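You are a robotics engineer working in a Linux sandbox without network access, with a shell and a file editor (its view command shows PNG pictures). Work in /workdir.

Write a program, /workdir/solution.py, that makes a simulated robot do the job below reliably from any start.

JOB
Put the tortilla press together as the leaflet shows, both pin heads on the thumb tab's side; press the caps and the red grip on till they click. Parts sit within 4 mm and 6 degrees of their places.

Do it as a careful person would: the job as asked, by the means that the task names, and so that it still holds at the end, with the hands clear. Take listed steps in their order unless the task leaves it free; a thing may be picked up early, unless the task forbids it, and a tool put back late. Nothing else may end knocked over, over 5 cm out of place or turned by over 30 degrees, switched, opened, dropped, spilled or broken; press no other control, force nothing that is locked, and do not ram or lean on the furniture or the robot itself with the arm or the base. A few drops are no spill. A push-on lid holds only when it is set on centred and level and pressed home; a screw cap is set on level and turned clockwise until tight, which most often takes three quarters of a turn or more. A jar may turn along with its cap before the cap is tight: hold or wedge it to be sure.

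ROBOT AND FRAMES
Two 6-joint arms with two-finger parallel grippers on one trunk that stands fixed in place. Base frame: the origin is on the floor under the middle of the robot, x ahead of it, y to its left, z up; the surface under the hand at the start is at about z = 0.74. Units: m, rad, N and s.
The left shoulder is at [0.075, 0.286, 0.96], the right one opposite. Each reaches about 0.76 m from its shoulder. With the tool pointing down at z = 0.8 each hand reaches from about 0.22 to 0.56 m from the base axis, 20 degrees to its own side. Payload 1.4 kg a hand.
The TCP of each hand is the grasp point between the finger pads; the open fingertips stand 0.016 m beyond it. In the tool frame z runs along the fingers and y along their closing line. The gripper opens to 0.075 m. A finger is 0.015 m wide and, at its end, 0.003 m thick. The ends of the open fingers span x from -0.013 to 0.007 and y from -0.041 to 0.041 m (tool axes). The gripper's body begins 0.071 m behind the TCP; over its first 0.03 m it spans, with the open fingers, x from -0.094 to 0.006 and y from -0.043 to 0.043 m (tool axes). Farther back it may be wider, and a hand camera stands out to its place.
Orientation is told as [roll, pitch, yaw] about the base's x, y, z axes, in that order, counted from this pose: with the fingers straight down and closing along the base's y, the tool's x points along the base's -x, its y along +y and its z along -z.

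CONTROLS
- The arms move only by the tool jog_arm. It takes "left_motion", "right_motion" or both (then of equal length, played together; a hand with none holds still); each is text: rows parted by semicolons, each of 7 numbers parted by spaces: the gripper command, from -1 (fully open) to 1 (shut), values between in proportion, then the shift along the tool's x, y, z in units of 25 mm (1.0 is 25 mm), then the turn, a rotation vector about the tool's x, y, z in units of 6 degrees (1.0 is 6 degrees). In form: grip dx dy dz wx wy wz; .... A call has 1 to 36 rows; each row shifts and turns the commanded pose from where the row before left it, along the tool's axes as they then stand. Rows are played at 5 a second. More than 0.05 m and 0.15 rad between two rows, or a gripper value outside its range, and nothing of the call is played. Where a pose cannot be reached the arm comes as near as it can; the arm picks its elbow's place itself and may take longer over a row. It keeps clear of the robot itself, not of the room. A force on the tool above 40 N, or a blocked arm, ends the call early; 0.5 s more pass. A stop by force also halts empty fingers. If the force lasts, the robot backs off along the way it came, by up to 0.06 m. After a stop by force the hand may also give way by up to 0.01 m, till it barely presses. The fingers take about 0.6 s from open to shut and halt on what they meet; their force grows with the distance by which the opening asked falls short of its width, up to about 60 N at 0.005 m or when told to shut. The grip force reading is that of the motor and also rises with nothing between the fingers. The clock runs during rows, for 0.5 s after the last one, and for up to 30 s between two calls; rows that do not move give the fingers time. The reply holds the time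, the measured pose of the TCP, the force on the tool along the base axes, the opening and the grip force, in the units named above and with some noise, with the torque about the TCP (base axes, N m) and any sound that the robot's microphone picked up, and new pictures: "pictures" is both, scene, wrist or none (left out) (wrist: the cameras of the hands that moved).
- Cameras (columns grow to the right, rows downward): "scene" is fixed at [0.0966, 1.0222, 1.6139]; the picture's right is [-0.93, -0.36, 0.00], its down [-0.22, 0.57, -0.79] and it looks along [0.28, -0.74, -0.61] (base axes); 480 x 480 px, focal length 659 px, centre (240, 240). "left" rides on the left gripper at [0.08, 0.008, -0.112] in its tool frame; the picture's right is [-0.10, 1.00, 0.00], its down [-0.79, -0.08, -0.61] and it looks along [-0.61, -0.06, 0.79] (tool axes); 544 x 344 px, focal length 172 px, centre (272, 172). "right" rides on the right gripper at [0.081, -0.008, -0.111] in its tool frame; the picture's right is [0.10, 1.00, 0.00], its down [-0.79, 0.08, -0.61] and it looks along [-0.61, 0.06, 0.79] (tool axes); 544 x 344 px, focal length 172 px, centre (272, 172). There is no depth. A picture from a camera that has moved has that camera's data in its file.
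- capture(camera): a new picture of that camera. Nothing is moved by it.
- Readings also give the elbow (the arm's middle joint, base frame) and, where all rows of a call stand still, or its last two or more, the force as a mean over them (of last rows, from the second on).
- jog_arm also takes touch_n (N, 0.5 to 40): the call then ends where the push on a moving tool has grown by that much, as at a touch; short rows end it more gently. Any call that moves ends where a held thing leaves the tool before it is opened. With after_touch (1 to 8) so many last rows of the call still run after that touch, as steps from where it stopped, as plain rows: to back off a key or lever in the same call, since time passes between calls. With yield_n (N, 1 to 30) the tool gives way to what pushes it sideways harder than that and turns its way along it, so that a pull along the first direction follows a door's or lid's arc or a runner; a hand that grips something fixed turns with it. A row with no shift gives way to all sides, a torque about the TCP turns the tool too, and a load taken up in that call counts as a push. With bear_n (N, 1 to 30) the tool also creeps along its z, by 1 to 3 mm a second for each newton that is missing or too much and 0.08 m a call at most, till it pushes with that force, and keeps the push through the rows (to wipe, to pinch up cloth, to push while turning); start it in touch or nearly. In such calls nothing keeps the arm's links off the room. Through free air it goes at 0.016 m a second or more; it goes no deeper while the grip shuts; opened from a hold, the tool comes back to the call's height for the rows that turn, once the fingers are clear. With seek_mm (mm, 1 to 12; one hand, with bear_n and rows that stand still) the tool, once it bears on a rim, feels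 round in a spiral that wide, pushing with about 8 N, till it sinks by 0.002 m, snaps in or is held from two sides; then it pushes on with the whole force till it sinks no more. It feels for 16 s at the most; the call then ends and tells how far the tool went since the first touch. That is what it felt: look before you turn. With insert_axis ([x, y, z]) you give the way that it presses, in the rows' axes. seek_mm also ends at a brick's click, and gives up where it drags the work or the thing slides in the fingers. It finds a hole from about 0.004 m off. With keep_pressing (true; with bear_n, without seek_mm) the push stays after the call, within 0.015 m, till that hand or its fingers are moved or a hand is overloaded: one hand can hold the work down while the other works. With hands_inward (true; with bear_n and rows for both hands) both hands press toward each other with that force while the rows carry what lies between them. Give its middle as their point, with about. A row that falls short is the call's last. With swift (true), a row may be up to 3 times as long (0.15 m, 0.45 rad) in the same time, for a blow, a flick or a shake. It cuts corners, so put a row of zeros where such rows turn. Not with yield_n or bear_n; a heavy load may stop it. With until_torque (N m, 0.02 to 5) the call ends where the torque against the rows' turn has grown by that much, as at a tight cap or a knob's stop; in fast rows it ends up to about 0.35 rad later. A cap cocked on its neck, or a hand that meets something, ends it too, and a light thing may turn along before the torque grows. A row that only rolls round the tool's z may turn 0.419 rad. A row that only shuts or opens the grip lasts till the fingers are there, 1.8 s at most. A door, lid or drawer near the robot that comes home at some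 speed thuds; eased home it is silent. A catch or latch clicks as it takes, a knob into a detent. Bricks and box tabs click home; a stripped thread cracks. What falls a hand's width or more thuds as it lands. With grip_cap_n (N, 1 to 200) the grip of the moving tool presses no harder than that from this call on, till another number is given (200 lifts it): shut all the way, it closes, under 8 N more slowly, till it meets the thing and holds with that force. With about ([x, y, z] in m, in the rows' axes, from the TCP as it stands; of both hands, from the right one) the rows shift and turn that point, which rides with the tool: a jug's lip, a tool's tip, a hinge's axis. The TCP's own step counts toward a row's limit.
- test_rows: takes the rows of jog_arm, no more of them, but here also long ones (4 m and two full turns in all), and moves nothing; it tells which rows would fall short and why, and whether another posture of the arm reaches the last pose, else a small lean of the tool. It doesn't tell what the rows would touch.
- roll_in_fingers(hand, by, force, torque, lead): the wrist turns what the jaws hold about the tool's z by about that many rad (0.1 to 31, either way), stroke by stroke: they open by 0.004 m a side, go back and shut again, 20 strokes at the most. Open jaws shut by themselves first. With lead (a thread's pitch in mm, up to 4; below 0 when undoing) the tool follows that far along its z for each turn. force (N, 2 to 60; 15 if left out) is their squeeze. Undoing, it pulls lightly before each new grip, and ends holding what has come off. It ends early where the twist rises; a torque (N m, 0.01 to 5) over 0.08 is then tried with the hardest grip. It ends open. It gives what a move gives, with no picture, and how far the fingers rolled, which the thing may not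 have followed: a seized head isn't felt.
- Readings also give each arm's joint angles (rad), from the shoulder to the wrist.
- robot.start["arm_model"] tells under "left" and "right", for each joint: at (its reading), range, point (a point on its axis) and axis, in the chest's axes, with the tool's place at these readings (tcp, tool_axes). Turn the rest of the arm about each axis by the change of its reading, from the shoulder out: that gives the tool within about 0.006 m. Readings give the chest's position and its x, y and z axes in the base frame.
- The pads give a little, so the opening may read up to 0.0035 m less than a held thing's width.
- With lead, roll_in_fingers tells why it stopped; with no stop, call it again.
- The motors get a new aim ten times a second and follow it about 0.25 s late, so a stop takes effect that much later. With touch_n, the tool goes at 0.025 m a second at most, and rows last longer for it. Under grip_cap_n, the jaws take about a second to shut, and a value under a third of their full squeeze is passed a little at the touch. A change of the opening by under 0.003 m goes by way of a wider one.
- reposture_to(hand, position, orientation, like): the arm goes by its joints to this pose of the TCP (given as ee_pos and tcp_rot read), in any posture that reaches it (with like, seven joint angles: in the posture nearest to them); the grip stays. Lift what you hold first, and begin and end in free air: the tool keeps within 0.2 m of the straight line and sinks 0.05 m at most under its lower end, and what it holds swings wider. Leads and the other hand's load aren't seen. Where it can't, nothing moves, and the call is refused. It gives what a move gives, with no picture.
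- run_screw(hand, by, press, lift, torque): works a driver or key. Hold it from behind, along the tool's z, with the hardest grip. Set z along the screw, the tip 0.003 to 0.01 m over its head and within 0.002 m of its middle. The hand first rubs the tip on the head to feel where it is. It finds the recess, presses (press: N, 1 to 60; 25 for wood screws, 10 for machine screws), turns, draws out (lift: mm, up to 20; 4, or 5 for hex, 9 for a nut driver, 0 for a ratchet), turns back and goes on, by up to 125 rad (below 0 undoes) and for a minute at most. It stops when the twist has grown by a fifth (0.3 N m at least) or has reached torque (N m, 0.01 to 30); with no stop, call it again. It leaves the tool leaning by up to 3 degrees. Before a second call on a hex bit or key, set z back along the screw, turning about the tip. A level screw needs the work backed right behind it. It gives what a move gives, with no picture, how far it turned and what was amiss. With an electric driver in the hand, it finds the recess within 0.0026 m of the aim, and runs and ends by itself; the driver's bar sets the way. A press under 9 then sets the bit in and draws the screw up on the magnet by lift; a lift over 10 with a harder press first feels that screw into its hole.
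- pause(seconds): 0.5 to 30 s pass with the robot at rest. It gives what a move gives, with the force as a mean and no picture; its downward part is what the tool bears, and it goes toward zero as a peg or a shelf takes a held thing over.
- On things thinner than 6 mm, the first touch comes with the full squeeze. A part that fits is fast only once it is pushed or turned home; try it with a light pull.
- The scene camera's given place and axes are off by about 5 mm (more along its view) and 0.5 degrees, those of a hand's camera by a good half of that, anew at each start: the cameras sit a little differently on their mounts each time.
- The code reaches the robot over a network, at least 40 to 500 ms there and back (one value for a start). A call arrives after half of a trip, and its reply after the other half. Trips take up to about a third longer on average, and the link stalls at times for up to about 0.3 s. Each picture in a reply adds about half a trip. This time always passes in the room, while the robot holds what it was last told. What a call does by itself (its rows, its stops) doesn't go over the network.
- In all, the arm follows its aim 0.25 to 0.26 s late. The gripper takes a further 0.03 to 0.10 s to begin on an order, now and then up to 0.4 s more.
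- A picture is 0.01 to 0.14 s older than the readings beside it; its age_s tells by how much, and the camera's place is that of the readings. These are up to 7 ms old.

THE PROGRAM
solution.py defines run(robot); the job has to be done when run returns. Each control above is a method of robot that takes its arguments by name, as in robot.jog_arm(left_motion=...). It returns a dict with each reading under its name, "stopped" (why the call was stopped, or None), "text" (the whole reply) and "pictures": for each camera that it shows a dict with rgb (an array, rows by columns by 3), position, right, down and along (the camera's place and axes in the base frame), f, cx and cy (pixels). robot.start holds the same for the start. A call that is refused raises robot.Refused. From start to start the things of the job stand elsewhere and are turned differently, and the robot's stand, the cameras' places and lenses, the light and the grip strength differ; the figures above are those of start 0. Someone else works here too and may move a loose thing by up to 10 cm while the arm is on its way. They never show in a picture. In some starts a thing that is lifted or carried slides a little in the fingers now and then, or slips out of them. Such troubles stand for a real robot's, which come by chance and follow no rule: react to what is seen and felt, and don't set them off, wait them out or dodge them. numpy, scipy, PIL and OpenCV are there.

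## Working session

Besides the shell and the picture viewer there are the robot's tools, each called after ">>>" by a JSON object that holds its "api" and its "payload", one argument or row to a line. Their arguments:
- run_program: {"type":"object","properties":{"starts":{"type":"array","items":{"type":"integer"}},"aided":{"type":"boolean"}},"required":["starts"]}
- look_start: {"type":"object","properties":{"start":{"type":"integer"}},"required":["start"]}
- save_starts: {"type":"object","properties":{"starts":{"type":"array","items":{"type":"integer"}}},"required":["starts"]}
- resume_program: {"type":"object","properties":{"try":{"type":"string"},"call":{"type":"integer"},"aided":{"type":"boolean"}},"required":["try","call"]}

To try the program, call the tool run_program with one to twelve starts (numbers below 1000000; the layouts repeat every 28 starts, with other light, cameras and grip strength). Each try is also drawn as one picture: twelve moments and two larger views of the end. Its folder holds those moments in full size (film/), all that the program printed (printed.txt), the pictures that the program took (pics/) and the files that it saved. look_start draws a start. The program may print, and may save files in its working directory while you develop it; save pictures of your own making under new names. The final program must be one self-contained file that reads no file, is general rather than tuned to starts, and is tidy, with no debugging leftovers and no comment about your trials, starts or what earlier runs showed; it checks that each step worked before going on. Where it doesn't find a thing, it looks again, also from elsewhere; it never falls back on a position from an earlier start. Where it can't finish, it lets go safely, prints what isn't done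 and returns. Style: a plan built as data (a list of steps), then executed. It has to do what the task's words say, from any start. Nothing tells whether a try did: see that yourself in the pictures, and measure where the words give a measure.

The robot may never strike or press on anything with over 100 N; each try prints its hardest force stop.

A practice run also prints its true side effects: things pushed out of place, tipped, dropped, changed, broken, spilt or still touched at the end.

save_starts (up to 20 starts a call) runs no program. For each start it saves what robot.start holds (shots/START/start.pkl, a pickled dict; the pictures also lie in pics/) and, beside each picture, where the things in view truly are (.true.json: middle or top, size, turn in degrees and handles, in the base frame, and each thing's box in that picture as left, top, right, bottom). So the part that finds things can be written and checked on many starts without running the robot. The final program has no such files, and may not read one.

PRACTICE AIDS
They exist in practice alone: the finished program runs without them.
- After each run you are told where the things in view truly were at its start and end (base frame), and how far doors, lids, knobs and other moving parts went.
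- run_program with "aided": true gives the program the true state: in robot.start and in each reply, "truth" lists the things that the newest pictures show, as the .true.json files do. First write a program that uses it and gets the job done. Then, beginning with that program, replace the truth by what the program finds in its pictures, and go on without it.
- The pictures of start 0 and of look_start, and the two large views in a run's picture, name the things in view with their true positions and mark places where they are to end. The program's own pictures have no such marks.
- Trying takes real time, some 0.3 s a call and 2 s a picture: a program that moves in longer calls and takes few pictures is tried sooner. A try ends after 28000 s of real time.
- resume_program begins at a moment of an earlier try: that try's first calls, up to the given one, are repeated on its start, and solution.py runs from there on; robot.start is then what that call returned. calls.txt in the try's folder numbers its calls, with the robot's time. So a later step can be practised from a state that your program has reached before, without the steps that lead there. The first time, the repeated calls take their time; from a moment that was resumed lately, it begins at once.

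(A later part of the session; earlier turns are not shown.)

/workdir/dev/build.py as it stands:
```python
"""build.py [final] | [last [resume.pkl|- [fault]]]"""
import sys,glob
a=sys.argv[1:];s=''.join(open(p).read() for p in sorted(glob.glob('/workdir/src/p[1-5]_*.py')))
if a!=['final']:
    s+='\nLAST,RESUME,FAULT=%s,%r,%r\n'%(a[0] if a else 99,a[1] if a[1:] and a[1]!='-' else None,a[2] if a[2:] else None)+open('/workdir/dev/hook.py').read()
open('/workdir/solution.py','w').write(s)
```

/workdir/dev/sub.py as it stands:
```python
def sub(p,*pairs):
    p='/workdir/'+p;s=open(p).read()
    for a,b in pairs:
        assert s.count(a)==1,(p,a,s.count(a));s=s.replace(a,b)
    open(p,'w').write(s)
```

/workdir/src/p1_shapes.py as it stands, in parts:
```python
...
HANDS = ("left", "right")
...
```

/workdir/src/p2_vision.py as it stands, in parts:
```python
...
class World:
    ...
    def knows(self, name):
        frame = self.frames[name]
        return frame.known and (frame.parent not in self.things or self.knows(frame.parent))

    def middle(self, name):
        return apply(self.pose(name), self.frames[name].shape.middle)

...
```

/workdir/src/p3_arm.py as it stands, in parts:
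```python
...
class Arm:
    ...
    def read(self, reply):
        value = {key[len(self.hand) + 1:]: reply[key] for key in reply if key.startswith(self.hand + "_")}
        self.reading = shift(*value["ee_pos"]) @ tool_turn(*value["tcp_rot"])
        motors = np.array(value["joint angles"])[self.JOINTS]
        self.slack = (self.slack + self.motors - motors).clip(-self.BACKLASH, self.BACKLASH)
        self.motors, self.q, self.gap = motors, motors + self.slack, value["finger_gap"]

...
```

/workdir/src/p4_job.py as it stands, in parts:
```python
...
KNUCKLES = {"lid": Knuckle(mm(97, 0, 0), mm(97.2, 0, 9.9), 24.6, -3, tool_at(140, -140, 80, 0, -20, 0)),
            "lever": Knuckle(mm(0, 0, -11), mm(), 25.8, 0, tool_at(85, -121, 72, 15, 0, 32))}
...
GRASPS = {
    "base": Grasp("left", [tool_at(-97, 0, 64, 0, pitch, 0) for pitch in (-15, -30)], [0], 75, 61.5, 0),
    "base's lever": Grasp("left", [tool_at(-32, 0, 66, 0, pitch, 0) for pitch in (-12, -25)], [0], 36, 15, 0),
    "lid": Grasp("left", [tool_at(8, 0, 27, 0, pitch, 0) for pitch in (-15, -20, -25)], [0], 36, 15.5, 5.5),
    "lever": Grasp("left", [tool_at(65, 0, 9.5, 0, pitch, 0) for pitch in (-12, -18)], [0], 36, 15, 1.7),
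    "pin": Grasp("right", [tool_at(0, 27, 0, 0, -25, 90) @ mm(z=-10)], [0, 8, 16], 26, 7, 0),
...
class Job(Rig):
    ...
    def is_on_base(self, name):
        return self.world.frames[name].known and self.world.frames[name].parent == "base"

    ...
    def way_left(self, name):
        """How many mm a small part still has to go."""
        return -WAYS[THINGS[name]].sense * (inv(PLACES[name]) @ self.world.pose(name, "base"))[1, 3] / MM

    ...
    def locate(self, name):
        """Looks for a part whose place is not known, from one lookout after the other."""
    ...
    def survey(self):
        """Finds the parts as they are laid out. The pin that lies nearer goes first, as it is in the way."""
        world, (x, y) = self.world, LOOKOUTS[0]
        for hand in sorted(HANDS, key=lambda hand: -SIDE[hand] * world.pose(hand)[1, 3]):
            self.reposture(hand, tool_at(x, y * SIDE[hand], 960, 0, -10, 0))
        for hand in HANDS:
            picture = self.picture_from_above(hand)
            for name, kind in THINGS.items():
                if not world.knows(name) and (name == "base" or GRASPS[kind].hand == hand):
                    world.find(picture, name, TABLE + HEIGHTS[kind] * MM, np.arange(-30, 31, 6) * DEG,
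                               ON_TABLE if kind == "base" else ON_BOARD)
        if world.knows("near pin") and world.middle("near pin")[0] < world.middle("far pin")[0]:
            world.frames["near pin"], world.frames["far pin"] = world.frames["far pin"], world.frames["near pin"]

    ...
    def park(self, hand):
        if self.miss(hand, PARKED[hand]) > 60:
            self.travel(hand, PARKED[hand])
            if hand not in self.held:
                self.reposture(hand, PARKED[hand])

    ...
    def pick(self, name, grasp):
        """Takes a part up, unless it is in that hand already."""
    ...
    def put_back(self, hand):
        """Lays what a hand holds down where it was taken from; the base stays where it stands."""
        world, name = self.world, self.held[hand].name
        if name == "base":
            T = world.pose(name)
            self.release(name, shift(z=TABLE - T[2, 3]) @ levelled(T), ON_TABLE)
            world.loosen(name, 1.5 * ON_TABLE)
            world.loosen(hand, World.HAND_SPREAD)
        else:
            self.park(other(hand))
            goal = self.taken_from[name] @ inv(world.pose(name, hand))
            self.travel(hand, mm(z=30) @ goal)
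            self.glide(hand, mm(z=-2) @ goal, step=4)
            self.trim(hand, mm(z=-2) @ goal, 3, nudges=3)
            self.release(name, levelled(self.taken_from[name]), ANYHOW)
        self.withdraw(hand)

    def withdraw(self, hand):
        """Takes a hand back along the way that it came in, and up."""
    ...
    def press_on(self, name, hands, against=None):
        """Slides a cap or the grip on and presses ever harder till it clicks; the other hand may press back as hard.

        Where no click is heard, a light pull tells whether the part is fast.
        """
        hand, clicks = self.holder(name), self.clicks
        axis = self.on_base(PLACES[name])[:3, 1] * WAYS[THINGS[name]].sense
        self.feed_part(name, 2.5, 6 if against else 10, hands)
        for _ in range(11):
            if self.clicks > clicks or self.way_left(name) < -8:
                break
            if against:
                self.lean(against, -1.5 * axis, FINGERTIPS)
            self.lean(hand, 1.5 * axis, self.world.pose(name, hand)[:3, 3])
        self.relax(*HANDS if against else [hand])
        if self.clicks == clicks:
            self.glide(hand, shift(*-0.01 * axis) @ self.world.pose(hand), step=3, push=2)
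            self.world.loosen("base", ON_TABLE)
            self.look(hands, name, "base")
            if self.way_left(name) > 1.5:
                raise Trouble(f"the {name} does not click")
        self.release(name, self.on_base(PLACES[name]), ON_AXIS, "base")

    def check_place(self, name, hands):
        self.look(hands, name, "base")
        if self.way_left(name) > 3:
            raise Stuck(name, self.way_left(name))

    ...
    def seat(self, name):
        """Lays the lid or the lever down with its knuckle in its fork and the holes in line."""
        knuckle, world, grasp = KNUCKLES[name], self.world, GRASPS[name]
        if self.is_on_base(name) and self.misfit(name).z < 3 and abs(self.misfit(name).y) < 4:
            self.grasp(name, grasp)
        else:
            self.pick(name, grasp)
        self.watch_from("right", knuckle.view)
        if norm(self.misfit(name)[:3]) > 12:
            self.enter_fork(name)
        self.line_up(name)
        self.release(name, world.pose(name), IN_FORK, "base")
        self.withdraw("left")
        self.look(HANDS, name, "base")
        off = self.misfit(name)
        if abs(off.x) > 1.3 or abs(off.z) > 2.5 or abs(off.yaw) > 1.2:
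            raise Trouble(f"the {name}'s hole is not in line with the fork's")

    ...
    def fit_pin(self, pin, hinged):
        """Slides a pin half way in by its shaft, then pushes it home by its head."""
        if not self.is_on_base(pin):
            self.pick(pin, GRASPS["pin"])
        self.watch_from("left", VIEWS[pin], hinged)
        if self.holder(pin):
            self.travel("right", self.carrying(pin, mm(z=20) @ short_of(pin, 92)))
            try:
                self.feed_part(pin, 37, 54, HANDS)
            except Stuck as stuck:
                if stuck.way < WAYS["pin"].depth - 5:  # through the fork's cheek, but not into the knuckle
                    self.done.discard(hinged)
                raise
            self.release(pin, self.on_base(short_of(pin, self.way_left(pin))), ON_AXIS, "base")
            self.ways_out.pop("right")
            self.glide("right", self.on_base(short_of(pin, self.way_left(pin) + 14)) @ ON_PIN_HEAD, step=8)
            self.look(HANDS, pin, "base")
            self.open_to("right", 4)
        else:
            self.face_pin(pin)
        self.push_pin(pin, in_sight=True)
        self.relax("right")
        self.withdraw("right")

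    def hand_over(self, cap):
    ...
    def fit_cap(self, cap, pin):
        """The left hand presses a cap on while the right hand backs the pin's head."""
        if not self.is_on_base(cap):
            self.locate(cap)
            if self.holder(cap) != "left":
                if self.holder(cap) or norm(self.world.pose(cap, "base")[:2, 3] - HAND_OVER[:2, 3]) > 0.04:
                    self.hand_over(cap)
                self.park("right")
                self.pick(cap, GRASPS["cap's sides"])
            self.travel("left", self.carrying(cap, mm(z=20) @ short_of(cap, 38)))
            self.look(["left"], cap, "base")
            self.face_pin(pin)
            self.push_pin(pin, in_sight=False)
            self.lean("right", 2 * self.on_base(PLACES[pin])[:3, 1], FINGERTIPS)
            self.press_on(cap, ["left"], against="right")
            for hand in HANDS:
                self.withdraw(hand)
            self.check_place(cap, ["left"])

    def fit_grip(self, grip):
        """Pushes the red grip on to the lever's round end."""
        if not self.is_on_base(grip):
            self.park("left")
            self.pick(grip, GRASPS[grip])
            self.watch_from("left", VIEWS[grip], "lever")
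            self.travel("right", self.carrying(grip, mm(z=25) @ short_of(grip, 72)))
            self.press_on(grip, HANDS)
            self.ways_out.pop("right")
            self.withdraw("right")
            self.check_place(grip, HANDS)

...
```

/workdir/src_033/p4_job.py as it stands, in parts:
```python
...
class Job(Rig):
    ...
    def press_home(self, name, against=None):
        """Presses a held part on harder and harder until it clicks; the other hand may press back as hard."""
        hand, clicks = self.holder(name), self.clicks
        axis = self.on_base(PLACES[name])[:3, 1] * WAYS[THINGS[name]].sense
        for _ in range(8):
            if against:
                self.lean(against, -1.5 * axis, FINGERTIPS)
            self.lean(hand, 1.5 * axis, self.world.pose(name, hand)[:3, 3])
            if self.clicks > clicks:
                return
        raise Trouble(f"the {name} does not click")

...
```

```bash
cd /workdir && cat > /tmp/e.py <<'EOF'
exec(open('dev/sub.py').read())
sub('src/p4_job.py',
('''        knuckle, world, grasp = KNUCKLES[name], self.world, GRASPS[name]
        if self.is_on_base(name)''','''        knuckle, world, grasp = KNUCKLES[name], self.world, GRASPS[name]
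        self.locate(name)
        if self.is_on_base(name)'''),
('''        if not self.is_on_base(pin):
            self.pick(pin, GRASPS["pin"])''','''        self.locate(pin)
        if not self.is_on_base(pin):
            self.pick(pin, GRASPS["pin"])'''),
('''        if not self.is_on_base(cap):
            self.locate(cap)
''','''        self.locate(cap)
        if not self.is_on_base(cap):
'''),
('''                self.withdraw(hand)
            self.check_place(cap, ["left"])''','''                self.withdraw(hand)
        self.check_place(cap, ["left"])'''),
('''        if not self.is_on_base(grip):
            self.park("left")''','''        self.locate(grip)
        if not self.is_on_base(grip):
            self.park("left")'''),
('''            self.withdraw("right")
            self.check_place(grip, HANDS)''','''            self.withdraw("right")
        self.check_place(grip, HANDS)'''),
('''        if world.knows("near pin") and world.middle("near pin")[0] < world.middle("far pin")[0]:''',
'''        if world.knows("near pin") and world.middle("near pin")[0] < world.middle("far pin")[0]:'''),
('''            if self.clicks > clicks or self.way_left(name) < -8:''','''            if self.clicks > clicks:'''),
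)
EOF
python3 /tmp/e.py && python3 dev/build.py && python3 dev/lint.py; cat dev/sub.py; cat dev/dbg.py
```

```text
1655 lines; longest 135
def sub(p,*pairs):
    p='/workdir/'+p;s=open(p).read()
    for a,b in pairs:
        assert s.count(a)==1,(p,a,s.count(a));s=s.replace(a,b)
    open(p,'w').write(s)
def overlay(world,picture,scale=2):
    im=cv2.resize(picture.rgb,None,fx=scale,fy=scale,interpolation=cv2.INTER_CUBIC);C=inv(world.camera(picture.camera))
    for k,n in enumerate(world.things):
        if not world.knows(n): continue
        for u in picture.project(apply(C@world.pose(n),world.in_view(picture,n)[0])):
            x,y=((u+.5)*scale-.5).round().astype(int);im[y:y+1+scale//3,x:x+1+scale//3]=[(0,255,0),(0,0,255),(255,0,255),(0,255,255)][k%4]
    return im
```

>>> {"api": "run_program", "payload": {
  "starts": [11,17,24]
}}

```text
start 11: the program ran to its end; ended at 1543 s after 1156 calls; force stops 0; side effects: none; picture: runs/034_start11/film.png
truly, at the start (base frame, m): press base middle [0.535, 0.124, 0.775], turned -99.0 degrees; press lid middle [0.536, 0.43, 0.769], turned -92.0 degrees; press lever middle [0.522, 0.308, 0.767], turned -92.0 degrees; brass pin middle [0.45, -0.109, 0.757], turned -180.0 degrees; brass pin middle [0.505, -0.109, 0.757], turned -180.0 degrees; lever grip middle [0.612, -0.105, 0.759], turned -180.0 degrees; pin cap middle [0.559, -0.062, 0.757], turned 180.0 degrees; pin cap middle [0.559, -0.122, 0.757], turned 180.0 degrees; lid board middle [0.526, 0.393, 0.748], turned -92.0 degrees; pin board middle [0.525, -0.105, 0.746], turned -90.0 degrees
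truly, at the end (base frame, m): press base middle [0.369, 0.066, 0.775], turned -87.0 degrees; press lid middle [0.383, 0.063, 0.773], turned -86.0 degrees; press lever middle [0.363, 0.068, 0.797], turned -85.0 degrees; brass pin middle [0.466, 0.07, 0.77], turned -177.0 degrees; brass pin middle [0.272, 0.059, 0.796], turned 4.0 degrees; lever grip middle [0.447, 0.075, 0.795], turned -85.0 degrees; pin cap middle [0.269, 0.1, 0.796], turned -177.0 degrees; pin cap middle [0.463, 0.111, 0.77], turned 3.0 degrees; lid board middle [0.526, 0.393, 0.748], turned -92.0 degrees; pin board middle [0.53, -0.106, 0.746], turned -90.0 degrees
0:7/19s 1:22/56s lay the lid into the low fork: the lid's hole is not in line with the fork's
2:32/198s 3:111/316s 4:114/651s lay the lever into the tall fork: the lever's knuckle rests on the fork
5:36/805s push the near pin through from the thumb tab's side: the near pin does not show where it was
6:33/958s press the near cap on: the near cap does not show where it was
press the near cap on: the near cap does not show where it was
press the near cap on: the near cap does not show where it was
7:126/1169s press the red grip on: the grip sticks 50 mm before its place
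press the red grip on: the grip sticks 56 mm before its place
8:114/1937s 9:7/1944s The press is put together.

start 17: the program crashed; ended at 867 s after 542 calls; force stops 0; side effects: press cap0 is still touched; picture: runs/034_start17/film.png
truly, at the start (base frame, m): press base middle [0.528, 0.101, 0.775], turned -109.0 degrees; press lid middle [0.532, 0.425, 0.769], turned -90.0 degrees; press lever middle [0.522, 0.303, 0.767], turned -90.0 degrees; brass pin middle [0.45, -0.109, 0.757], turned -180.0 degrees; brass pin middle [0.505, -0.109, 0.757], turned -180.0 degrees; lever grip middle [0.612, -0.105, 0.759], turned -180.0 degrees; pin cap middle [0.559, -0.062, 0.757], turned 180.0 degrees; pin cap middle [0.559, -0.122, 0.757], turned 180.0 degrees; lid board middle [0.522, 0.388, 0.748], turned -90.0 degrees
truly, at the end (base frame, m): press base middle [0.342, 0.06, 0.775], turned -87.0 degrees; press lid middle [0.356, 0.058, 0.773], turned -87.0 degrees; press lever middle [0.336, 0.061, 0.797], turned -87.0 degrees; brass pin middle [0.438, 0.065, 0.77], turned 3.0 degrees; brass pin middle [0.245, 0.055, 0.796], turned -177.0 degrees; lever grip middle [0.615, -0.105, 0.759], turned 0.0 degrees; pin cap middle [0.301, -0.424, 0.924], turned 1.0 degrees; pin cap middle [0.437, 0.106, 0.77], turned 3.0 degrees; pin board middle [0.526, -0.105, 0.746], turned -90.0 degrees; lid board middle [0.522, 0.388, 0.748], turned -90.0 degrees
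0:7/19s 1:20/59s 2:59/171s 3:109/298s press the far cap on: the far cap does not show where it was
press the far cap on: the far cap does not show where it was
press the far cap on: the far cap does not show where it was
4:100/726s 5:52/808s push the near pin through from the thumb tab's side: the near pin does not show where it was
6:27/965s press the near cap on: the base does not show where it was
Traceback (most recent call last):
  File "solution.py", line 1763, in run
    try: _run(robot)
         ~~~~^^^^^^^
  File "solution.py", line 1642, in run
    step.action(job, *step.parts)
    ~~~~~~~~~~~^^^^^^^^^^^^^^^^^^
  File "solution.py", line 1756, in action
    job.done.add(step.name);job.play('left',[job.arms['left'].aim]);save(job,k+1);_print('%d:%d/%.0fs'%(k,job.robot.n-n,time.time()-T0),end=' ')
                                                                    ~~~~^^^^^^^^^
  File "solution.py", line 1734, in save
    pickle.dump(d,open('state_%s.pkl'%tag,'wb'));say('== saved',tag,'call',g.robot.n)
    ~~~~~~~~~~~^^^^^^^^^^^^^^^^^^^^^^^^^^^^^^^^^
_pickle.PicklingError: Can't pickle <class '<run_path>.Hold'>: import of module '<run_path>' failed

start 24: the program ran to its end; ended at 922 s after 732 calls; force stops 0; side effects: none; picture: runs/034_start24/film.png
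truly, at the start (base frame, m): press base middle [0.496, -0.096, 0.775], turned -92.0 degrees; press lid middle [0.554, 0.224, 0.769], turned -94.0 degrees; press lever middle [0.535, 0.102, 0.767], turned -94.0 degrees; brass pin middle [0.45, -0.309, 0.757], turned -180.0 degrees; brass pin middle [0.505, -0.309, 0.757], turned -180.0 degrees; lever grip middle [0.612, -0.305, 0.759], turned -180.0 degrees; pin cap middle [0.559, -0.262, 0.757], turned 180.0 degrees; pin cap middle [0.559, -0.322, 0.757], turned 180.0 degrees; pin board middle [0.525, -0.305, 0.746], turned -90.0 degrees; lid board middle [0.542, 0.187, 0.748], turned -94.0 degrees
truly, at the end (base frame, m): press base middle [0.362, -0.021, 0.775], turned -95.0 degrees; press lid middle [0.377, -0.026, 0.773], turned -95.0 degrees; press lever middle [0.356, -0.02, 0.797], turned -95.0 degrees; brass pin middle [0.459, -0.03, 0.77], turned -5.0 degrees; brass pin middle [0.265, -0.014, 0.796], turned 175.0 degrees; lever grip middle [0.439, -0.026, 0.795], turned -95.0 degrees; pin cap middle [0.462, 0.011, 0.77], turned 175.0 degrees; pin cap middle [0.268, 0.027, 0.796], turned 175.0 degrees; pin board middle [0.524, -0.305, 0.746], turned -90.0 degrees; lid board middle [0.542, 0.187, 0.748], turned -94.0 degrees
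0:7/20s draw the base within reach: the left hand was held back on its way
1:22/97s 2:74/191s 3:100/290s 4:124/592s 5:52/723s 6:121/857s 7:108/993s 8:90/1097s 9:7/1103s The press is put together.
```

```bash
cd /workdir; grep -n '!!\|=====' runs/034_start11/dev.txt | cut -c1-160; echo; grep -n '!!\|=====' runs/034_start17/dev.txt | cut -c1-160; echo; grep -n '!!\|=====' runs/034_start24/dev.txt | cut -c1-160
```

```text
1:===== 0 find the parts
16:===== 1 draw the base within reach
48:===== 2 lay the lid into the low fork
106:!! 94 lay the lid into the low fork: the lid's hole is not in line with the fork's
112:===== 2 lay the lid into the low fork
146:===== 3 push the far pin through from the thumb tab's side
244:===== 4 press the far cap on
375:===== 5 lay the lever into the tall fork
423:!! 400 lay the lever into the tall fork: the lever's knuckle rests on the fork
429:===== 5 lay the lever into the tall fork
463:===== 6 push the near pin through from the thumb tab's side
555:!! 544 push the near pin through from the thumb tab's side: the near pin does not show where it was
563:===== 6 push the near pin through from the thumb tab's side
598:===== 7 press the near cap on
625:!! 602 press the near cap on: the near cap does not show where it was
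631:===== 7 press the near cap on
635:!! 606 press the near cap on: the near cap does not show where it was
641:===== 7 press the near cap on
645:!! 610 press the near cap on: the near cap does not show where it was
660:===== 7 press the near cap on
796:===== 8 press the red grip on
882:!! 853 press the red grip on: the grip sticks 50 mm before its place
890:===== 8 press the red grip on
1026:!! 1031 press the red grip on: the grip sticks 56 mm before its place
1034:===== 8 press the red grip on
1129:===== 9 take the hands clear
1138:!! 1156 The press is put together.

1:===== 0 find the parts
16:===== 1 draw the base within reach
46:===== 2 lay the lid into the low fork
100:===== 3 push the far pin through from the thumb tab's side
200:===== 4 press the far cap on
228:!! 215 press the far cap on: the far cap does not show where it was
234:===== 4 press the far cap on
238:!! 219 press the far cap on: the far cap does not show where it was
244:===== 4 press the far cap on
248:!! 223 press the far cap on: the far cap does not show where it was
263:===== 4 press the far cap on
386:===== 5 lay the lever into the tall fork
438:===== 6 push the near pin through from the thumb tab's side
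531:!! 487 push the near pin through from the thumb tab's side: the near pin does not show where it was
539:===== 6 push the near pin through from the thumb tab's side
568:===== 7 press the near cap on
594:!! 536 press the near cap on: the base does not show where it was
604:===== 1 draw the base within reach

1:===== 0 find the parts
17:===== 1 draw the base within reach
41:!! 27 draw the base within reach: the left hand was held back on its way
55:===== 1 draw the base within reach
87:===== 2 lay the lid into the low fork
149:===== 3 push the far pin through from the thumb tab's side
242:===== 4 press the far cap on
379:===== 5 lay the lever into the tall fork
432:===== 6 push the near pin through from the thumb tab's side
538:===== 7 press the near cap on
667:===== 8 press the red grip on
748:===== 9 take the hands clear
757:!! 732 The press is put together.
```

View /workdir/runs/034_start11/film.png

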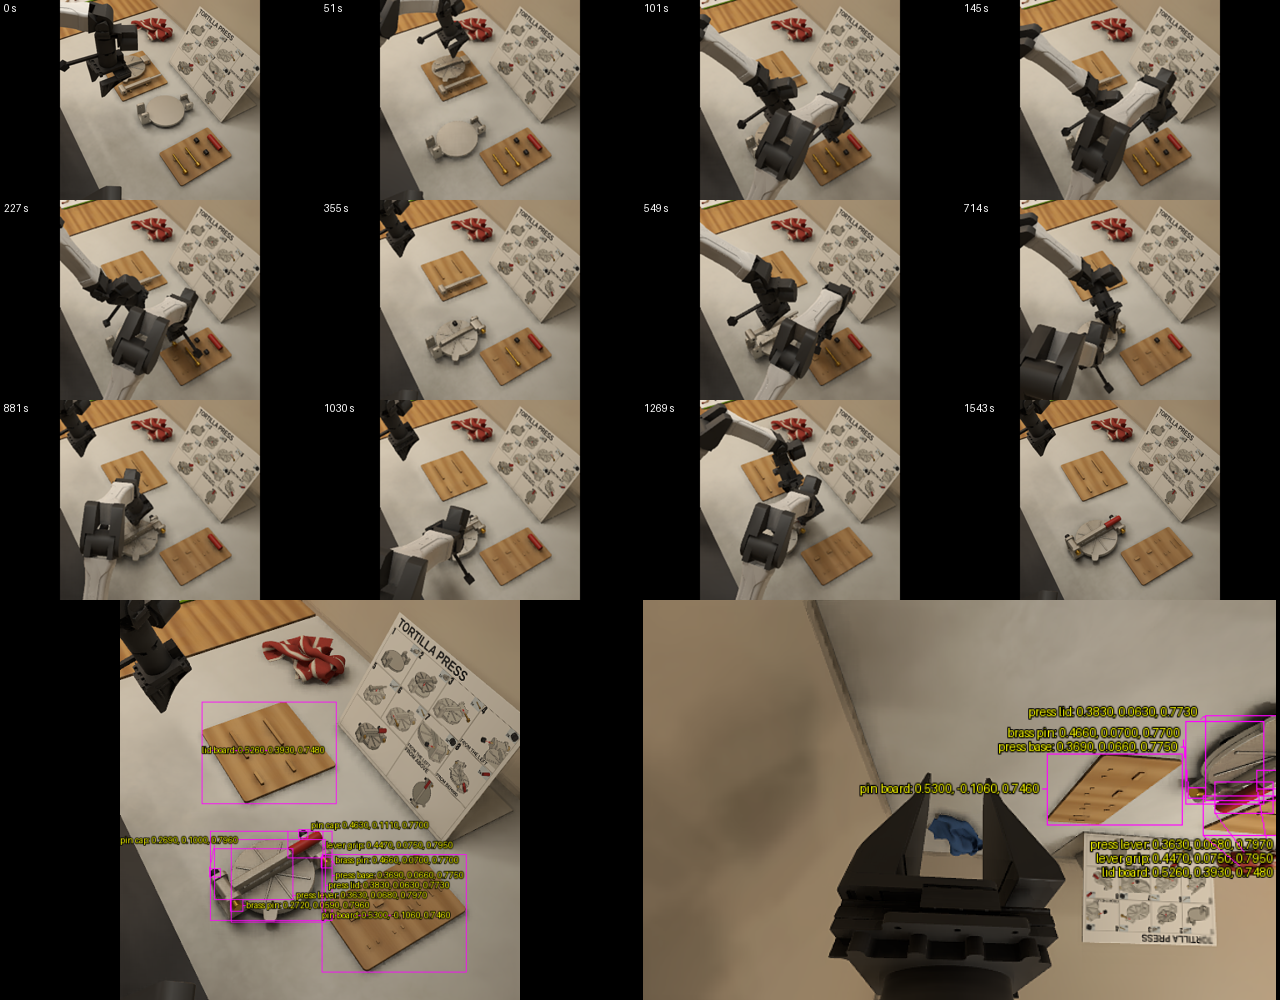

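```bash
cd /workdir && cat > dev/ln.sh <<'EOF'
#!/bin/bash
# ln.sh run from_line to_line [j]
sed -n "$2,$3p" /workdir/runs/$1/dev.txt | { if [ -z "$4" ]; then grep -v '^[0-9]* jog_.*\]$'; else cat; fi; } | sed 's/ \+/ /g;s/\[ /[/g;s/ \]/]/g;s/ look / /;s/-0\.\([] ]\)/0\1/g;s/\([0-9]\)\.\([] ]\)/\1\2/g' | { if [ -z "$FULL" ]; then sed 's/| base \([0-9./-]*\) \[\([^ ]* [^ ]*\) [^]]*\] \[[^ ]* [^ ]* \([^]]*\)\]/| B \1 \2 \3/'; else cat; fi; } | cut -c1-230
EOF
chmod +x dev/ln.sh; dev/ln.sh 034_start11 48 146; echo; dev/ln.sh 034_start11 375 463
```

```text
===== 2 lay the lid into the low fork
> grasp lid
 32 l1.7/0.4 lid 0.77 [511 433 755.5] [0.1 0 -2.5] x1
> steer left 3.5
 34 l1.2/0.2 lid 0.71 [511 433.1 755.5] [0.2 0 -2.5] x2
 trim 1 calls 4.4 -> 2.6 [1.4, 0.5, 2.4]
 36 l0.4/0.1 lid 0.71 [511 433.1 755.5] [0.2 0 -2.5] x1
< steer 3.2
> steer left 1.7
 38 l0.2/0.0 lid 0.70 [511 433.1 755.5] [0.2 0 -2.5] x1
 trim 4 calls 2.2 -> 1.8 [-4.6, -1.6, 2.3]
 43 l0.3/0.3 lid 0.70 [511 433.1 755.5] [0.2 0 -2.5] x1
 trim 1 calls 2.2 -> 1.3 [-1.2, -0.3, 1.5]
 45 l0.5/0.1 lid 0.69 [511 433.1 755.5] [0.2 0 -2.5] x1
< steer 1.1
 50 l0.0/0.0 lid 0.59 H[14.1 -0.2 26.6] [179.9 -15.2 -179.7] x2
 53 r6.8/1.0 base 0.85 [358.5 60.8 740] [0 0 2.9] x1
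> enter_fork lid
 56 l1.8/0.6 r1.6/0.7 lid 0.62/0.80 ~[-1.9 -4.4 70.7] [-0.4 -0.6 0.1] H[13.3 -0.3 26.8] [179.9 -14.6 -179.7] | B 0.75/0.83 358.6 61.3 2.8 x1
> steer left 1.7
 59 l1.3/0.3 r0.4/0.2 lid 0.62/0.72 ~[-3 2.7 34] [-8.6 -0.1 -0.3] H[13.3 -0.3 26.8] [179.9 -14.6 -179.6] | B 0.68/0.83 358.6 61.3 2.8 x2
 trim 2 calls 6.5 -> 0.6 [2.1, -0.5, -8.2]
 63 l0.9/0.3 r0.3/0.1 lid 0.61/0.71 ~[-3.5 -1.7 36.4] [-10 0.1 0.3] H[13.3 -0.3 26.9] [179.8 -14.6 -179.6] | B 0.69/0.82 358.6 61.4 2.8 x1
< steer 1.7
 66 l1.3/0.3 r0.2/0.1 lid 0.62/0.72 ~[-2.2 -4.4 26.2] [-10.1 -0.3 -0.3] H[13.3 -0.4 26.9] [179.8 -14.6 -179.6] | B 0.69/0.81 358.5 61.5 2.8 x1
 69 l0.8/0.2 r0.1/0.1 lid 0.61/0.75 ~[-2.5 0.1 21.4] [-10.1 -0.4 -0.5] H[13.3 -0.4 26.9] [179.8 -14.6 -179.5] | B 0.68/0.81 358.5 61.5 2.8 x1
 72 l0.8/0.5 r0.7/0.1 lid 0.63/0.70 ~[-2.7 0 9.2] [-1.4 0.5 0.4] H[13.7 -0.4 27] [179.8 -15 -179.5] | B 0.76/0.86 358.1 61 3 x2
> line_up lid
 75 l0.5/0.1 r0.2/0.1 lid 0.62/0.67 ~[-1.1 -0.4 2.4] [-0.5 -0.3 0.5] H[13.6 -0.4 26.9] [179.8 -14.9 -179.5] | B 0.75/0.82 358.1 61.1 3 x1
 79 l0.4/0.0 r0.3/0.1 lid 0.62/0.65 ~[-1.2 -0.5 2.4] [-0.4 -0.3 0.5] H[13.6 -0.4 26.9] [179.9 -14.9 -179.5] | B 0.76/0.83 358.1 61.1 3 x1
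 trim 3 calls 1.2 -> 1.6 [-4.5, 3.6, -4.2]
 84 l0.7/0.2 r0.2/0.1 lid 0.63/0.68 ~[-1.4 -0.5 1.4] [0 -0.1 -0.2] H[13.6 -0.4 27] [179.9 -14.9 -179.5] | B 0.82/0.79 358.1 61.1 2.9 x2
 trim 3 calls 1.4 -> 1.5 [-3.5, 3.7, -3.1]
 89 l0.4/0.1 r1.3/0.1 lid 0.63/0.58 ~[-0.3 0.1 1.5] [0 -0.1 -0.1] H[13.6 -0.4 27] [179.9 -15 -179.5] | B 0.76/0.81 358.1 61.1 2.9 x2
> release lid base
> withdraw left
 94 l1.3/0.7 r0.3/0.2 lid 0.72/0.65 ~[-1.6 0.4 0.4] [0.1 0.2 0.1] | B 0.78/0.80 358.1 61.1 3 x1
!! 94 lay the lid into the low fork: the lid's hole is not in line with the fork's
> recover
> withdraw left
> withdraw right
===== 2 lay the lid into the low fork
> grasp lid
 99 l1.3/0.2 lid 0.67 ~[-1.6 -0.2 0.3] [0.3 0.3 -0.2] x2
> steer left 3.5
 101 l1.6/0.3 lid 0.60 ~[-1.7 -0.2 0.3] [0.3 0.2 -0.2] x2
< steer 1.8
> steer left 1.7
 103 l0.8/0.5 lid 0.63 ~[-1.7 -0.2 0.3] [0.3 0.2 -0.2] x1
< steer 1.0
 108 r1.0/0.3 base 0.85 [358 61 740.1] [0 0 3] x1
> line_up lid
 112 l1.9/0.4 r0.5/0.3 lid 0.61/0.70 ~[-0.8 0.1 -0.3] [0.4 0.6 0] H[14.6 -0.5 26.4] [179.7 -16.1 -179.7] | B 0.73/0.83 358 61.1 3 x2
 trim 3 calls 0.8 -> 0.9 [-3.5, 4.0, -3.6]
 117 l0.9/0.1 r0.3/0.1 lid 0.62/0.69 ~[-0.8 0.1 -0.5] [0.4 0.6 0] H[14.6 -0.5 26.4] [179.7 -16 -179.7] | B 0.73/0.83 358 61.1 3 x1
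 trim 3 calls 0.8 -> 0.5 [1.6, -1.8, -5.2]
 122 l0.3/0.3 r0.6/0.3 lid 0.62/0.64 ~[0 -0.5 0.2] [0.5 0.4 -0.1] H[14.6 -0.6 26.5] [179.7 -16.1 -179.6] | B 0.75/0.83 358 61.1 3 x2
> release lid base
> withdraw left
 127 l1.4/0.8 r0.9/0.2 lid 0.73/0.69 ~[-1.2 -0.7 0.3] [0.2 0.4 -0.2] | B 0.72/0.84 358 61 3 x1
== saved 3 call 128
===== 3 push the far pin through from the thumb tab's side

===== 5 lay the lever into the tall fork
355 repo r p[310.3 -438.1 936.4] gap 4.4 F[-0.8, 0.3, 1.0]
> search lever
 358 find l0.4/0.1 lever True [424.3 321.4 760.8] [11.6 -2 -3] x8
> grasp lever
 361 l4.4/0.5 lever 0.83 [421.2 316.5 768.8] [4.2 0 -2.2] x1
> steer left 3.5
 363 l0.7/0.1 lever 0.77 [421.2 316.4 768.9] [3.8 0 -2.1] x2
 trim 1 calls 3.6 -> 0.5 [-0.3, -0.8, 2.2]
 365 l0.2/0.2 lever 0.77 [421.2 316.3 768.9] [3.4 0 -2.1] x1
< steer 1.0
> steer left 1.7
 367 l2.3/0.7 lever 0.73 [421 316.2 769.1] [3.1 0.1 -2] x1
 trim 3 calls 3.3 -> 1.7 [5.1, 0.2, -1.6]
 371 l1.7/0.1 lever 0.74 [420.9 316.3 769.1] [3.1 0.1 -2] x1
 trim 1 calls 3.5 -> 0.6 [0.2, 0.6, -1.8]
 373 l2.3/0.3 lever 0.74 [420.9 316.3 769.2] [3.2 0.2 -2] x1
< steer 2.4
 378 l0.0/0.0 lever 0.68 H[63.4 -0.1 0.2] [180 -8.9 179.9] x2
 381 r2.2/0.4 base 0.81 [359 64.4 740.1] [0 0.1 4.2] x1
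> enter_fork lever
 384 l2.6/1.6 r0.6/0.2 lever 0.67/0.75 ~[-1.2 -0.3 68.7] [-0.9 2.8 1.2] H[63.3 -0.2 -0.1] [179.9 -11.1 180] | B 0.50/0.84 358.7 64.8 4 x3
> steer left 1.7
 387 l2.6/0.6 r0.4/0.3 lever 0.64/0.45 ~[-0.6 -2.7 34.3] [-9.5 -1.9 0.4] H[63.1 -0.2 1.2] [179.8 -9.9 180] | B 0.54/0.84 359 65.6 3.8 x3
 trim 2 calls 3.7 -> 1.6 [-4.3, 2.6, -1.5]
 391 l0.5/0.3 r0.1/0.1 lever 0.64/0.41 ~[-0.5 -1.9 37.6] [-9.8 0.1 0] H[63.1 -0.2 1.3] [179.8 -9.9 179.9] | B 0.59/0.83 359 65.6 3.8 x1
< steer 1.3
 394 l1.0/0.4 r0.1/0.0 lever 0.70/0.43 ~[1.6 -4.7 23.7] [-10.2 -0.8 0.3] H[63.2 -0.2 1.3] [179.8 -9.9 179.9] | B 0.57/0.81 359 65.6 3.8 x1
 397 l1.1/0.5 r0.1/0.0 lever 0.69/0.46 ~[2 2.6 24.5] [-10.3 0.3 -0.7] H[63.2 -0.2 1] [179.8 -10 179.9] | B 0.58/0.82 359 65.6 3.8 x1
 400 l1.1/0.2 r0.3/0.1 lever 0.70/0.72 ~[1.4 1.6 25.9] [-0.8 2.5 0.3] H[63.3 -0.2 -4.5] [179.8 -12.5 179.9] | B 0.61/0.81 358.8 65.4 3.8 x3
!! 400 lay the lever into the tall fork: the lever's knuckle rests on the fork
> recover
> withdraw left
> withdraw right
===== 5 lay the lever into the tall fork
 405 r1.4/0.2 base 0.82 [358.9 65.5 740.5] [0 0.2 3.8] x1
> enter_fork lever
 408 l2.2/0.5 r0.4/0.2 lever 0.67/0.76 ~[1.4 -2.4 67] [0.3 0.1 -0.3] H[63.3 -0.2 -4.5] [179.9 -12.4 180] | B 0.67/0.81 359 65.5 3.8 x1
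> steer left 1.7
 411 l1.7/0.5 r0.1/0.0 lever 0.59/0.75 ~[-2.3 0.1 38] [-9.1 0.1 -0.4] H[63.2 -0.2 -4.6] [179.9 -12.5 180] | B 0.53/0.81 358.9 65.6 3.8 x3
 trim 2 calls 4.0 -> 0.3 [-3.5, 1.4, -1.0]
 415 l0.4/0.2 r0.1/0.0 lever 0.60/0.76 ~[-0.4 -3.3 38.3] [-10.4 0.1 0.1] H[63.2 -0.3 -4.7] [179.9 -12.5 180] | B 0.58/0.82 358.9 65.6 3.8 x1
< steer 0.9
 418 l0.8/0.4 r0.4/0.1 lever 0.62/0.84 ~[0.1 -3.4 24] [-10.1 0 0.4] H[63.2 -0.2 -4.8] [-180 -12.5 180] | B 0.57/0.81 358.9 65.6 3.8 x1
 421 l0.8/0.3 r0.2/0.0 lever 0.64/0.88 ~[0.5 1.9 23.7] [-10.5 -0.1 -0.3] H[63.2 -0.3 -4.9] [-179.9 -12.6 180] | B 0.56/0.81 358.9 65.6 3.8 x1
 424 l0.7/0.6 r0.1/0.1 lever 0.68/0.81 ~[2.4 0.8 9.8] [-0.1 -0.3 -0.1] H[63.2 -0.2 -5] [-179.9 -12.6 180] | B 0.62/0.83 358.7 65.4 4 x1
> line_up lever
 trim 1 calls 2.5 -> 1.0 [-1.7, 3.4, -1.2]
 428 l0.7/0.1 r0.4/0.1 lever 0.71/0.80 ~[0.2 -0.1 0.9] [0.2 0 -0.1] H[63.2 -0.2 -5] [-179.9 -12.6 180] | B 0.65/0.80 358.7 65.4 4 x1
 432 l0.5/0.1 r0.2/0.0 lever 0.70/0.80 ~[0.5 -0.1 0.8] [0.2 -0.1 -0.1] H[63.3 -0.2 -5] [-179.9 -12.6 180] | B 0.66/0.81 358.7 65.4 4 x1
> release lever base
> withdraw left
 437 l1.1/0.2 r0.3/0.1 lever 0.67/0.79 ~[0.6 -0.2 0.5] [0.4 -0.1 0] | B 0.69/0.81 358.7 65.5 3.9 x1
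== saved 6 call 438
===== 6 push the near pin through from the thumb tab's side
```

```bash
cd /workdir && dev/ln.sh 034_start11 520 700 j
```

```text
 502 l0.1/0.0 r0.6/0.1 near pin 0.82/0.82 ~[-0.6 -55.6 -0.5] [0.1 0.3 0.2] H[21.4 0.1 0.4] [154.7 0.1 -89.8] | B 0.71/0.74 358.8 67.1 4.1 x1
503 jog_ r p[276.3 -3.5 808.4] gap 6.4 F[-1.6, -3.8, 1.6]
504 jog_ r p[275.5 3.7 808.5] gap 6.4 F[-2.6, -5.2, 3.3]
 506 l0.2/0.0 r0.9/0.1 near pin 0.76/0.77 ~[0 -41.7 -0.7] [0.2 0.1 -0.2] H[21.6 0.1 0.3] [154.8 0.1 -89.8] | B 0.71/0.74 358.7 67.2 4.1 x2
507 jog_ r p[275.2 7.6 808.9] gap 6.4 F[-1.7, -4.4, 1.9]
508 jog_ r p[274.9 8.5 809.3] gap 6.4 F[-1.3, -3.6, 1.5]
 510 l0.1/0.0 r0.7/0.1 near pin 0.78/0.73 ~[0 -37.7 -0.7] [0.1 -0.1 0] H[21.7 0.1 0.1] [154.9 0.1 -89.8] | B 0.72/0.74 358.7 67.1 4.1 x1
511 jog_ r p[275.1 10.6 809] gap 6.4 F[-2.2, -4.1, 0.8]
 513 l0.1/0.0 r0.5/0.1 near pin 0.77/0.71 ~[0.1 -35.1 -0.6] [0.2 -0.1 0] H[21.8 0.2 0] [155 0.1 -89.8] | B 0.72/0.73 358.7 67.1 4.1 x1
> release near pin base
514 jog_ r p[276.2 10 809.4] gap 6.4 F[-1.1, -0.4, -0.3]
515 jog_ r p[276 10.3 809.4] gap 33.6 F[-0.5, -0.4, -0.6]
516 jog_ r p[280.9 -44.3 806.2] gap 33.6 F[3.2, 3.6, -1.9]
 518 l0.9/0.2 r2.8/0.3 near pin 0.68/0.66 ~[0 -35.4 -0.2] [-0.1 0 0] | B 0.72/0.78 358.7 68.1 3.9 x2
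519 jog_ r p[280.9 -43.6 806.6] gap 3.5 F[2.4, 2.5, -1.2]
> push_pin near pin
> steer right 1.6
520 jog_ r p[276.1 -37.9 800] gap 3.5 F[-2.5, -3.5, 1.5]
 522 l0.1/0.0 r0.6/0.4 near pin 0.67/- ~[0 -35.6 -0.3] [-0.1 0 0] | B 0.73/0.76 358.8 68.1 3.9 x1
 trim 4 calls 6.1 -> 1.8 [-1.2, 0.2, 2.1]
 528 l0.1/0.0 r0.5/0.1 near pin 0.67/- ~[0 -35.6 -0.3] [-0.1 0 0] | B 0.72/0.78 358.8 68.1 3.9 x1
< steer 1.8
> feed right inf -0.5
529 jog_ r p[275.1 -30.4 801.1] gap 3.5 F[-3.4, -2.8, 1.4]
530 jog_ r p[274.7 -26.4 799.6] gap 3.5 F[-2.0, -3.5, 1.7]
 532 l0.1/0.0 r0.6/0.2 near pin 0.64/- ~[0.2 -35 -0.3] [0 0 0] | B 0.70/0.76 358.9 68.1 3.9 x2
533 jog_ r p[277.1 -21.3 804.6] gap 3.5 F[0.2, -2.2, -2.7]
534 jog_ r p[274.3 -16.6 800.8] gap 3.5 F[-2.3, -3.3, 1.7]
 536 l0.1/0.0 r0.6/0.1 near pin 0.66/- ~[0.1 -25.6 -0.5] [0 0 0] | B 0.71/0.73 358.9 68.2 3.9 x2
537 jog_ r p[274.8 -11.3 803.3] gap 3.5 F[-3.0, -3.2, -0.1]
538 jog_ r p[275.7 -5.2 802.7] gap 3.5 F[-3.2, -4.0, 1.5]
 540 l0.0/0.0 r0.7/0.1 near pin 0.72/- ~[0.2 -14 -0.6] [-0.1 0 0] | B 0.71/0.75 358.9 68.2 3.9 x2
541 jog_ r p[273.7 -0.7 802.1] gap 3.5 F[-3.1, -3.9, 1.4]
542 jog_ r p[274.7 5.3 804] gap 3.5 F[-2.3, -4.2, 0.3]
 544 l0.0/0.0 r0.2/0.1 near pin -/- ~[0 -1.4 0] [0 0 0] | B 0.71/0.75 358.8 68.1 3.9 x1
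!! 544 push the near pin through from the thumb tab's side: the near pin does not show where it was
> recover
545 jog_ r p[275.6 5 804.2] gap 3.5 F[-0.1, -0.5, -0.1]
> withdraw left
546 jog_ l p[421.7 10.1 894] gap 0.0 F[-1.1, 0.0, -2.2]
> withdraw right
547 jog_ r p[279.6 -14.1 805] gap 3.5 F[1.7, 2.0, -2.8]
548 jog_ r p[278.8 -15.7 882.2] gap 3.5 F[-0.2, 0.5, -2.8]
===== 6 push the near pin through from the thumb tab's side
549 jog_ r p[305.9 -438.2 933.7] gap 3.5 F[0.6, 0.2, -3.9]
550 repo r p[306.2 -437.4 933.3] gap 3.5 F[-1.0, 0.5, 0.2]
551 jog_ r p[306.3 -437.1 933.3] gap 3.5 F[-0.8, 0.2, 0.1]
552 jog_ l p[293.3 -4.8 910] gap 0.0 F[-2.2, 3.6, -1.6]
> search near pin
 553 l0.1/0.0 near pin 0.50 ~[1.7 -0.4 0.3] [0.2 0 -0.5] x2
554 jog_ l p[293.4 -5 910.2] gap 0.0 F[-1.8, 3.3, -2.2]
555 jog_ l p[424.3 7.4 854.6] gap 0.0 F[-0.2, -0.2, 1.9]
 556 l2.3/0.9 base 0.64 [357.9 67 740.5] [-0.1 0 4.2] | lever 0.71 ~[1.3 0.5 1.3] [2.5 0.2 -0.2] x2
557 jog_ r p[306.4 -437.1 933.2] gap 3.5 F[0.3, -0.6, 0.6]
558 jog_ r p[273.9 -20.7 832] gap 3.5 F[0.5, 0.0, 1.9]
 559 r1.1/0.5 near pin 0.73 ~[1.6 -1.5 0.2] [0.1 0 -0.6] | B 0.76 358.1 66.9 4.2 x1
560 jog_ r p[277.4 -6.1 805.4] gap 3.5 F[0.6, -0.6, 2.6]
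 561 r1.2/0.1 base 0.73 [358.1 67 740.5] [0 0 4.3] x1
> push_pin near pin
> steer right 1.6
 trim 3 calls 5.4 -> 0.9 [-0.5, -0.5, -2.9]
 566 l0.3/0.1 r0.9/0.1 near pin 0.62/- ~[1.6 -1.9 0.3] [0.1 0 -0.6] | B 0.68/0.73 358.1 67.1 4.3 x1
< steer 1.7
> feed right inf -0.5
567 jog_ r p[274.4 4.8 804.2] gap 3.5 F[-1.8, -2.5, 0.3]
568 jog_ r p[274.3 5.9 805.2] gap 3.5 F[0.0, -0.9, -2.3]
 570 l0.1/0.0 r0.3/0.1 near pin 0.87/- ~[0.2 -3.6 -0.1] [0 0 0] | B 0.68/0.75 358.3 67 4.2 x2
571 jog_ r p[274.8 5.9 805.3] gap 3.5 F[-1.3, -1.0, 0.7]
572 jog_ r p[274.8 6.2 805.4] gap 3.5 F[-0.4, -2.3, -0.6]
 574 l0.4/0.0 r0.6/0.1 near pin 0.83/- ~[0.1 -3 0] [0 0 0] | B 0.67/0.75 358.3 66.9 4.2 x1
575 jog_ r p[274.7 7.9 806.6] gap 3.5 F[-1.7, -2.1, 0.0]
 577 l0.0/0.0 r0.2/0.1 near pin 0.85/- ~[0.1 -1 0] [0 0 0] | B 0.68/0.76 358.3 66.9 4.2 x1
578 jog_ r p[274.9 7.6 806.7] gap 3.5 F[0.1, 0.9, -0.6]
> withdraw right
579 jog_ r p[278.8 -12.8 807.1] gap 3.5 F[3.1, 3.1, -2.3]
580 jog_ r p[277.8 -13.5 883] gap 3.5 F[-0.1, 0.2, -2.7]
581 jog_ l p[423.7 8.9 851.8] gap 0.0 F[-0.5, -0.2, 0.8]
== saved 7 call 581
===== 7 press the near cap on
> hand_over near cap
582 jog_ l p[320.4 435.2 936.7] gap 0.0 F[2.8, 1.0, 1.3]
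583 repo l p[318.9 434.2 936.1] gap 0.0 F[0.9, -0.4, 0.4]
584 jog_ l p[318.7 434.1 936] gap 0.0 F[-0.3, -1.1, 0.4]
> grasp near cap
585 jog_ r p[556.4 -58.3 834] gap 3.5 F[7.7, 5.2, -0.3]
586 jog_ r p[556.6 -58.3 832.3] gap 32.4 F[10.0, 5.4, 0.3]
 587 r5.4/0.3 near cap 0.91 [550.7 -68 757] [0 0 2.2] x1
> steer right 3.5
588 jog_ r p[556.8 -55.4 800] gap 32.4 F[0.9, 1.4, 1.4]
 589 r1.7/0.2 near cap 0.93 [551.1 -68.1 757] [0 0 2.4] x1
 trim 1 calls 3.9 -> 2.9 [-3.4, -1.2, 1.1]
 591 r0.4/0.2 near cap 0.91 [551.2 -68.1 757] [0 0 2.2] x1
< steer 2.7
> steer right 1.7
592 jog_ r p[555.6 -57.7 775] gap 32.4 F[0.4, 0.2, 1.3]
 593 r0.6/0.3 near cap 0.83 [551.3 -68.1 757] [0 0 2.1] x1
 trim 2 calls 3.2 -> 1.0 [-5.5, -3.7, 0.0]
 596 r0.8/0.1 near cap 0.90 [551.3 -68.1 756.9] [0 0 2] x1
< steer 0.4
597 jog_ r p[554.6 -53.3 773.2] gap 15.5 F[-2.2, -1.3, -0.5]
598 jog_ r p[555.5 -55.2 773.2] gap 15.5 F[2.8, 1.9, 0.0]
599 jog_ r p[553.8 -56.4 825] gap 15.5 F[-1.0, -0.2, -2.2]
 600 r0.0/0.0 near cap 0.96 H[-2.7 -7.5 13.2] [180 -19.7 180] x3
601 jog_ r p[372.7 129.8 851.2] gap 15.5 F[2.0, 0.7, 1.0]
 602 r4.9/0.8 near cap - H[-2.7 -7.5 13.2] [180 -19.7 180] | B 0.75 360.1 67.1 4 x1
!! 602 press the near cap on: the near cap does not show where it was
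> recover
> withdraw left
603 jog_ l p[317.7 434.8 935.4] gap 0.0 F[-0.3, 1.0, 0.0]
> withdraw right
604 jog_ r p[373.8 129.2 879.8] gap 15.5 F[-0.4, -1.1, -3.5]
===== 7 press the near cap on
> hand_over near cap
605 jog_ r p[385.8 126.1 846.5] gap 15.5 F[0.3, 0.2, 2.3]
 606 r1.3/0.3 near cap - H[-2.7 -7.5 13.2] [180 -19.7 180] | B 0.81 360.1 67.2 4 x1
!! 606 press the near cap on: the near cap does not show where it was
> recover
> withdraw left
607 jog_ l p[317.6 434.8 935.4] gap 0.0 F[-0.3, -1.3, -0.1]
> withdraw right
608 jog_ r p[386.7 125.7 878.5] gap 15.5 F[-0.6, 0.7, -3.1]
===== 7 press the near cap on
> hand_over near cap
609 jog_ r p[379 130.1 849.7] gap 15.5 F[0.5, 0.3, 2.2]
 610 r0.3/0.2 near cap - H[-2.7 -7.5 13.2] [180 -19.7 180] | B 0.79 360.1 67.2 4 x1
!! 610 press the near cap on: the near cap does not show where it was
> recover
> withdraw left
611 jog_ l p[317.5 434.8 935.3] gap 0.0 F[0.7, -0.8, 0.3]
> withdraw right
612 jog_ r p[379.2 128.9 876.5] gap 15.5 F[0.9, -1.3, -2.7]
> put_back right
613 jog_ r p[558.8 -59.6 809.6] gap 15.5 F[-1.1, -0.7, 2.2]
614 jog_ r p[556.3 -53.3 772.9] gap 15.5 F[2.3, 0.2, 3.9]
 trim 2 calls 4.1 -> 3.3 [2.2, 2.6, 6.4]
> release near cap
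617 jog_ r p[557.1 -55.1 773.9] gap 15.5 F[-1.6, -1.0, 1.3]
618 jog_ r p[557.1 -55.2 773.9] gap 34.2 F[0.2, 0.3, -0.1]
> withdraw right
619 jog_ r p[558.2 -56 883.4] gap 34.2 F[-6.9, -3.5, -0.3]
===== 7 press the near cap on
> hand_over near cap
> grasp near cap
620 jog_ r p[555 -59.4 835.3] gap 34.2 F[8.8, 5.4, -0.4]
621 jog_ r p[554.5 -58.8 833.8] gap 31.8 F[7.2, 4.2, -0.3]
 622 r4.1/0.3 near cap 0.90 [551.5 -69.2 753.9] [0.4 0.1 -3] x1
> steer right 3.5
623 jog_ r p[562.9 -55.7 805.3] gap 31.8 F[-2.3, -1.1, 1.2]
 624 r1.8/0.1 near cap 0.94 [551.6 -69.2 753.8] [-0.8 -0.2 -5.4] x1
 trim 2 calls 12.9 -> 1.3 [-5.5, -3.8, -1.3]
 627 r0.4/0.1 near cap 0.88 [550.9 -69.2 754.5] [-0.5 0 -5.3] x1
< steer 1.3
> steer right 1.7
628 jog_ r p[557.5 -56.3 768.8] gap 31.8 F[-1.8, -0.3, 2.5]
 629 r0.8/0.1 near cap 0.90 [550.9 -69.2 754.5] [-0.1 0.2 -5.6] x1
 trim 1 calls 1.9 -> 1.4 [-4.6, -1.5, 3.0]
 631 r0.6/0.1 near cap 0.88 [550.8 -69.2 754.5] [0 0.4 -5.6] x1
< steer 1.7
632 jog_ r p[558.9 -58.7 768.8] gap 15.3 F[-1.5, -0.9, 3.1]
633 jog_ r p[559 -58.2 769.5] gap 15.3 F[0.9, -0.3, 0.7]
634 jog_ r p[556.7 -60.2 821.3] gap 15.3 F[-0.7, -0.6, -2.4]
 635 r0.0/0.0 near cap 0.90 H[-2.9 -7.5 8.8] [180 -20.2 180] x3
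636 jog_ r p[380.6 130.5 847.9] gap 15.3 F[1.8, 0.4, 2.2]
 637 r1.3/0.5 near cap 0.99 H[-2.8 -7.5 8.6] [-180 -20.2 -180] | B 0.69 360.5 67.4 4.1 x2
> steer right 2.5
638 jog_ r p[380.9 128.8 799.8] gap 15.3 F[-1.6, -2.6, 0.3]
 639 r1.7/0.6 near cap 0.99 H[-2.7 -7.5 8.4] [-180 -20.2 -180] | B 0.62 360.6 67.5 4.1 x2
 trim 2 calls 3.7 -> 1.2 [-5.0, -7.2, -1.5]
 642 r0.5/0.1 near cap 0.99 H[-2.6 -7.5 8.3] [-180 -20.2 -180] | B 0.67 360.6 67.5 4.1 x1
< steer 0.7
> steer right 3
643 jog_ r p[385.3 128.2 791.9] gap 15.3 F[0.0, -0.3, 3.1]
 644 r0.5/0.2 near cap 0.99 H[-2.6 -7.5 8.3] [-180 -20.2 -180] | B 0.62 360.6 67.5 4.1 x2
 trim 2 calls 3.9 -> 2.7 [2.4, 3.9, 8.4]
 647 r1.1/0.2 near cap 0.99 H[-2.5 -7.5 8.2] [-180 -20.2 -180] | B 0.66 360.6 67.5 4.1 x1
< steer 3.4
> release near cap
648 jog_ r p[385.4 128.7 793.2] gap 15.3 F[3.2, 5.5, 2.4]
649 jog_ r p[386 133.4 794.4] gap 34.1 F[3.6, 5.4, 1.8]
> withdraw right
650 jog_ r p[383.1 128 875.8] gap 34.6 F[-1.4, -0.2, -2.3]
```

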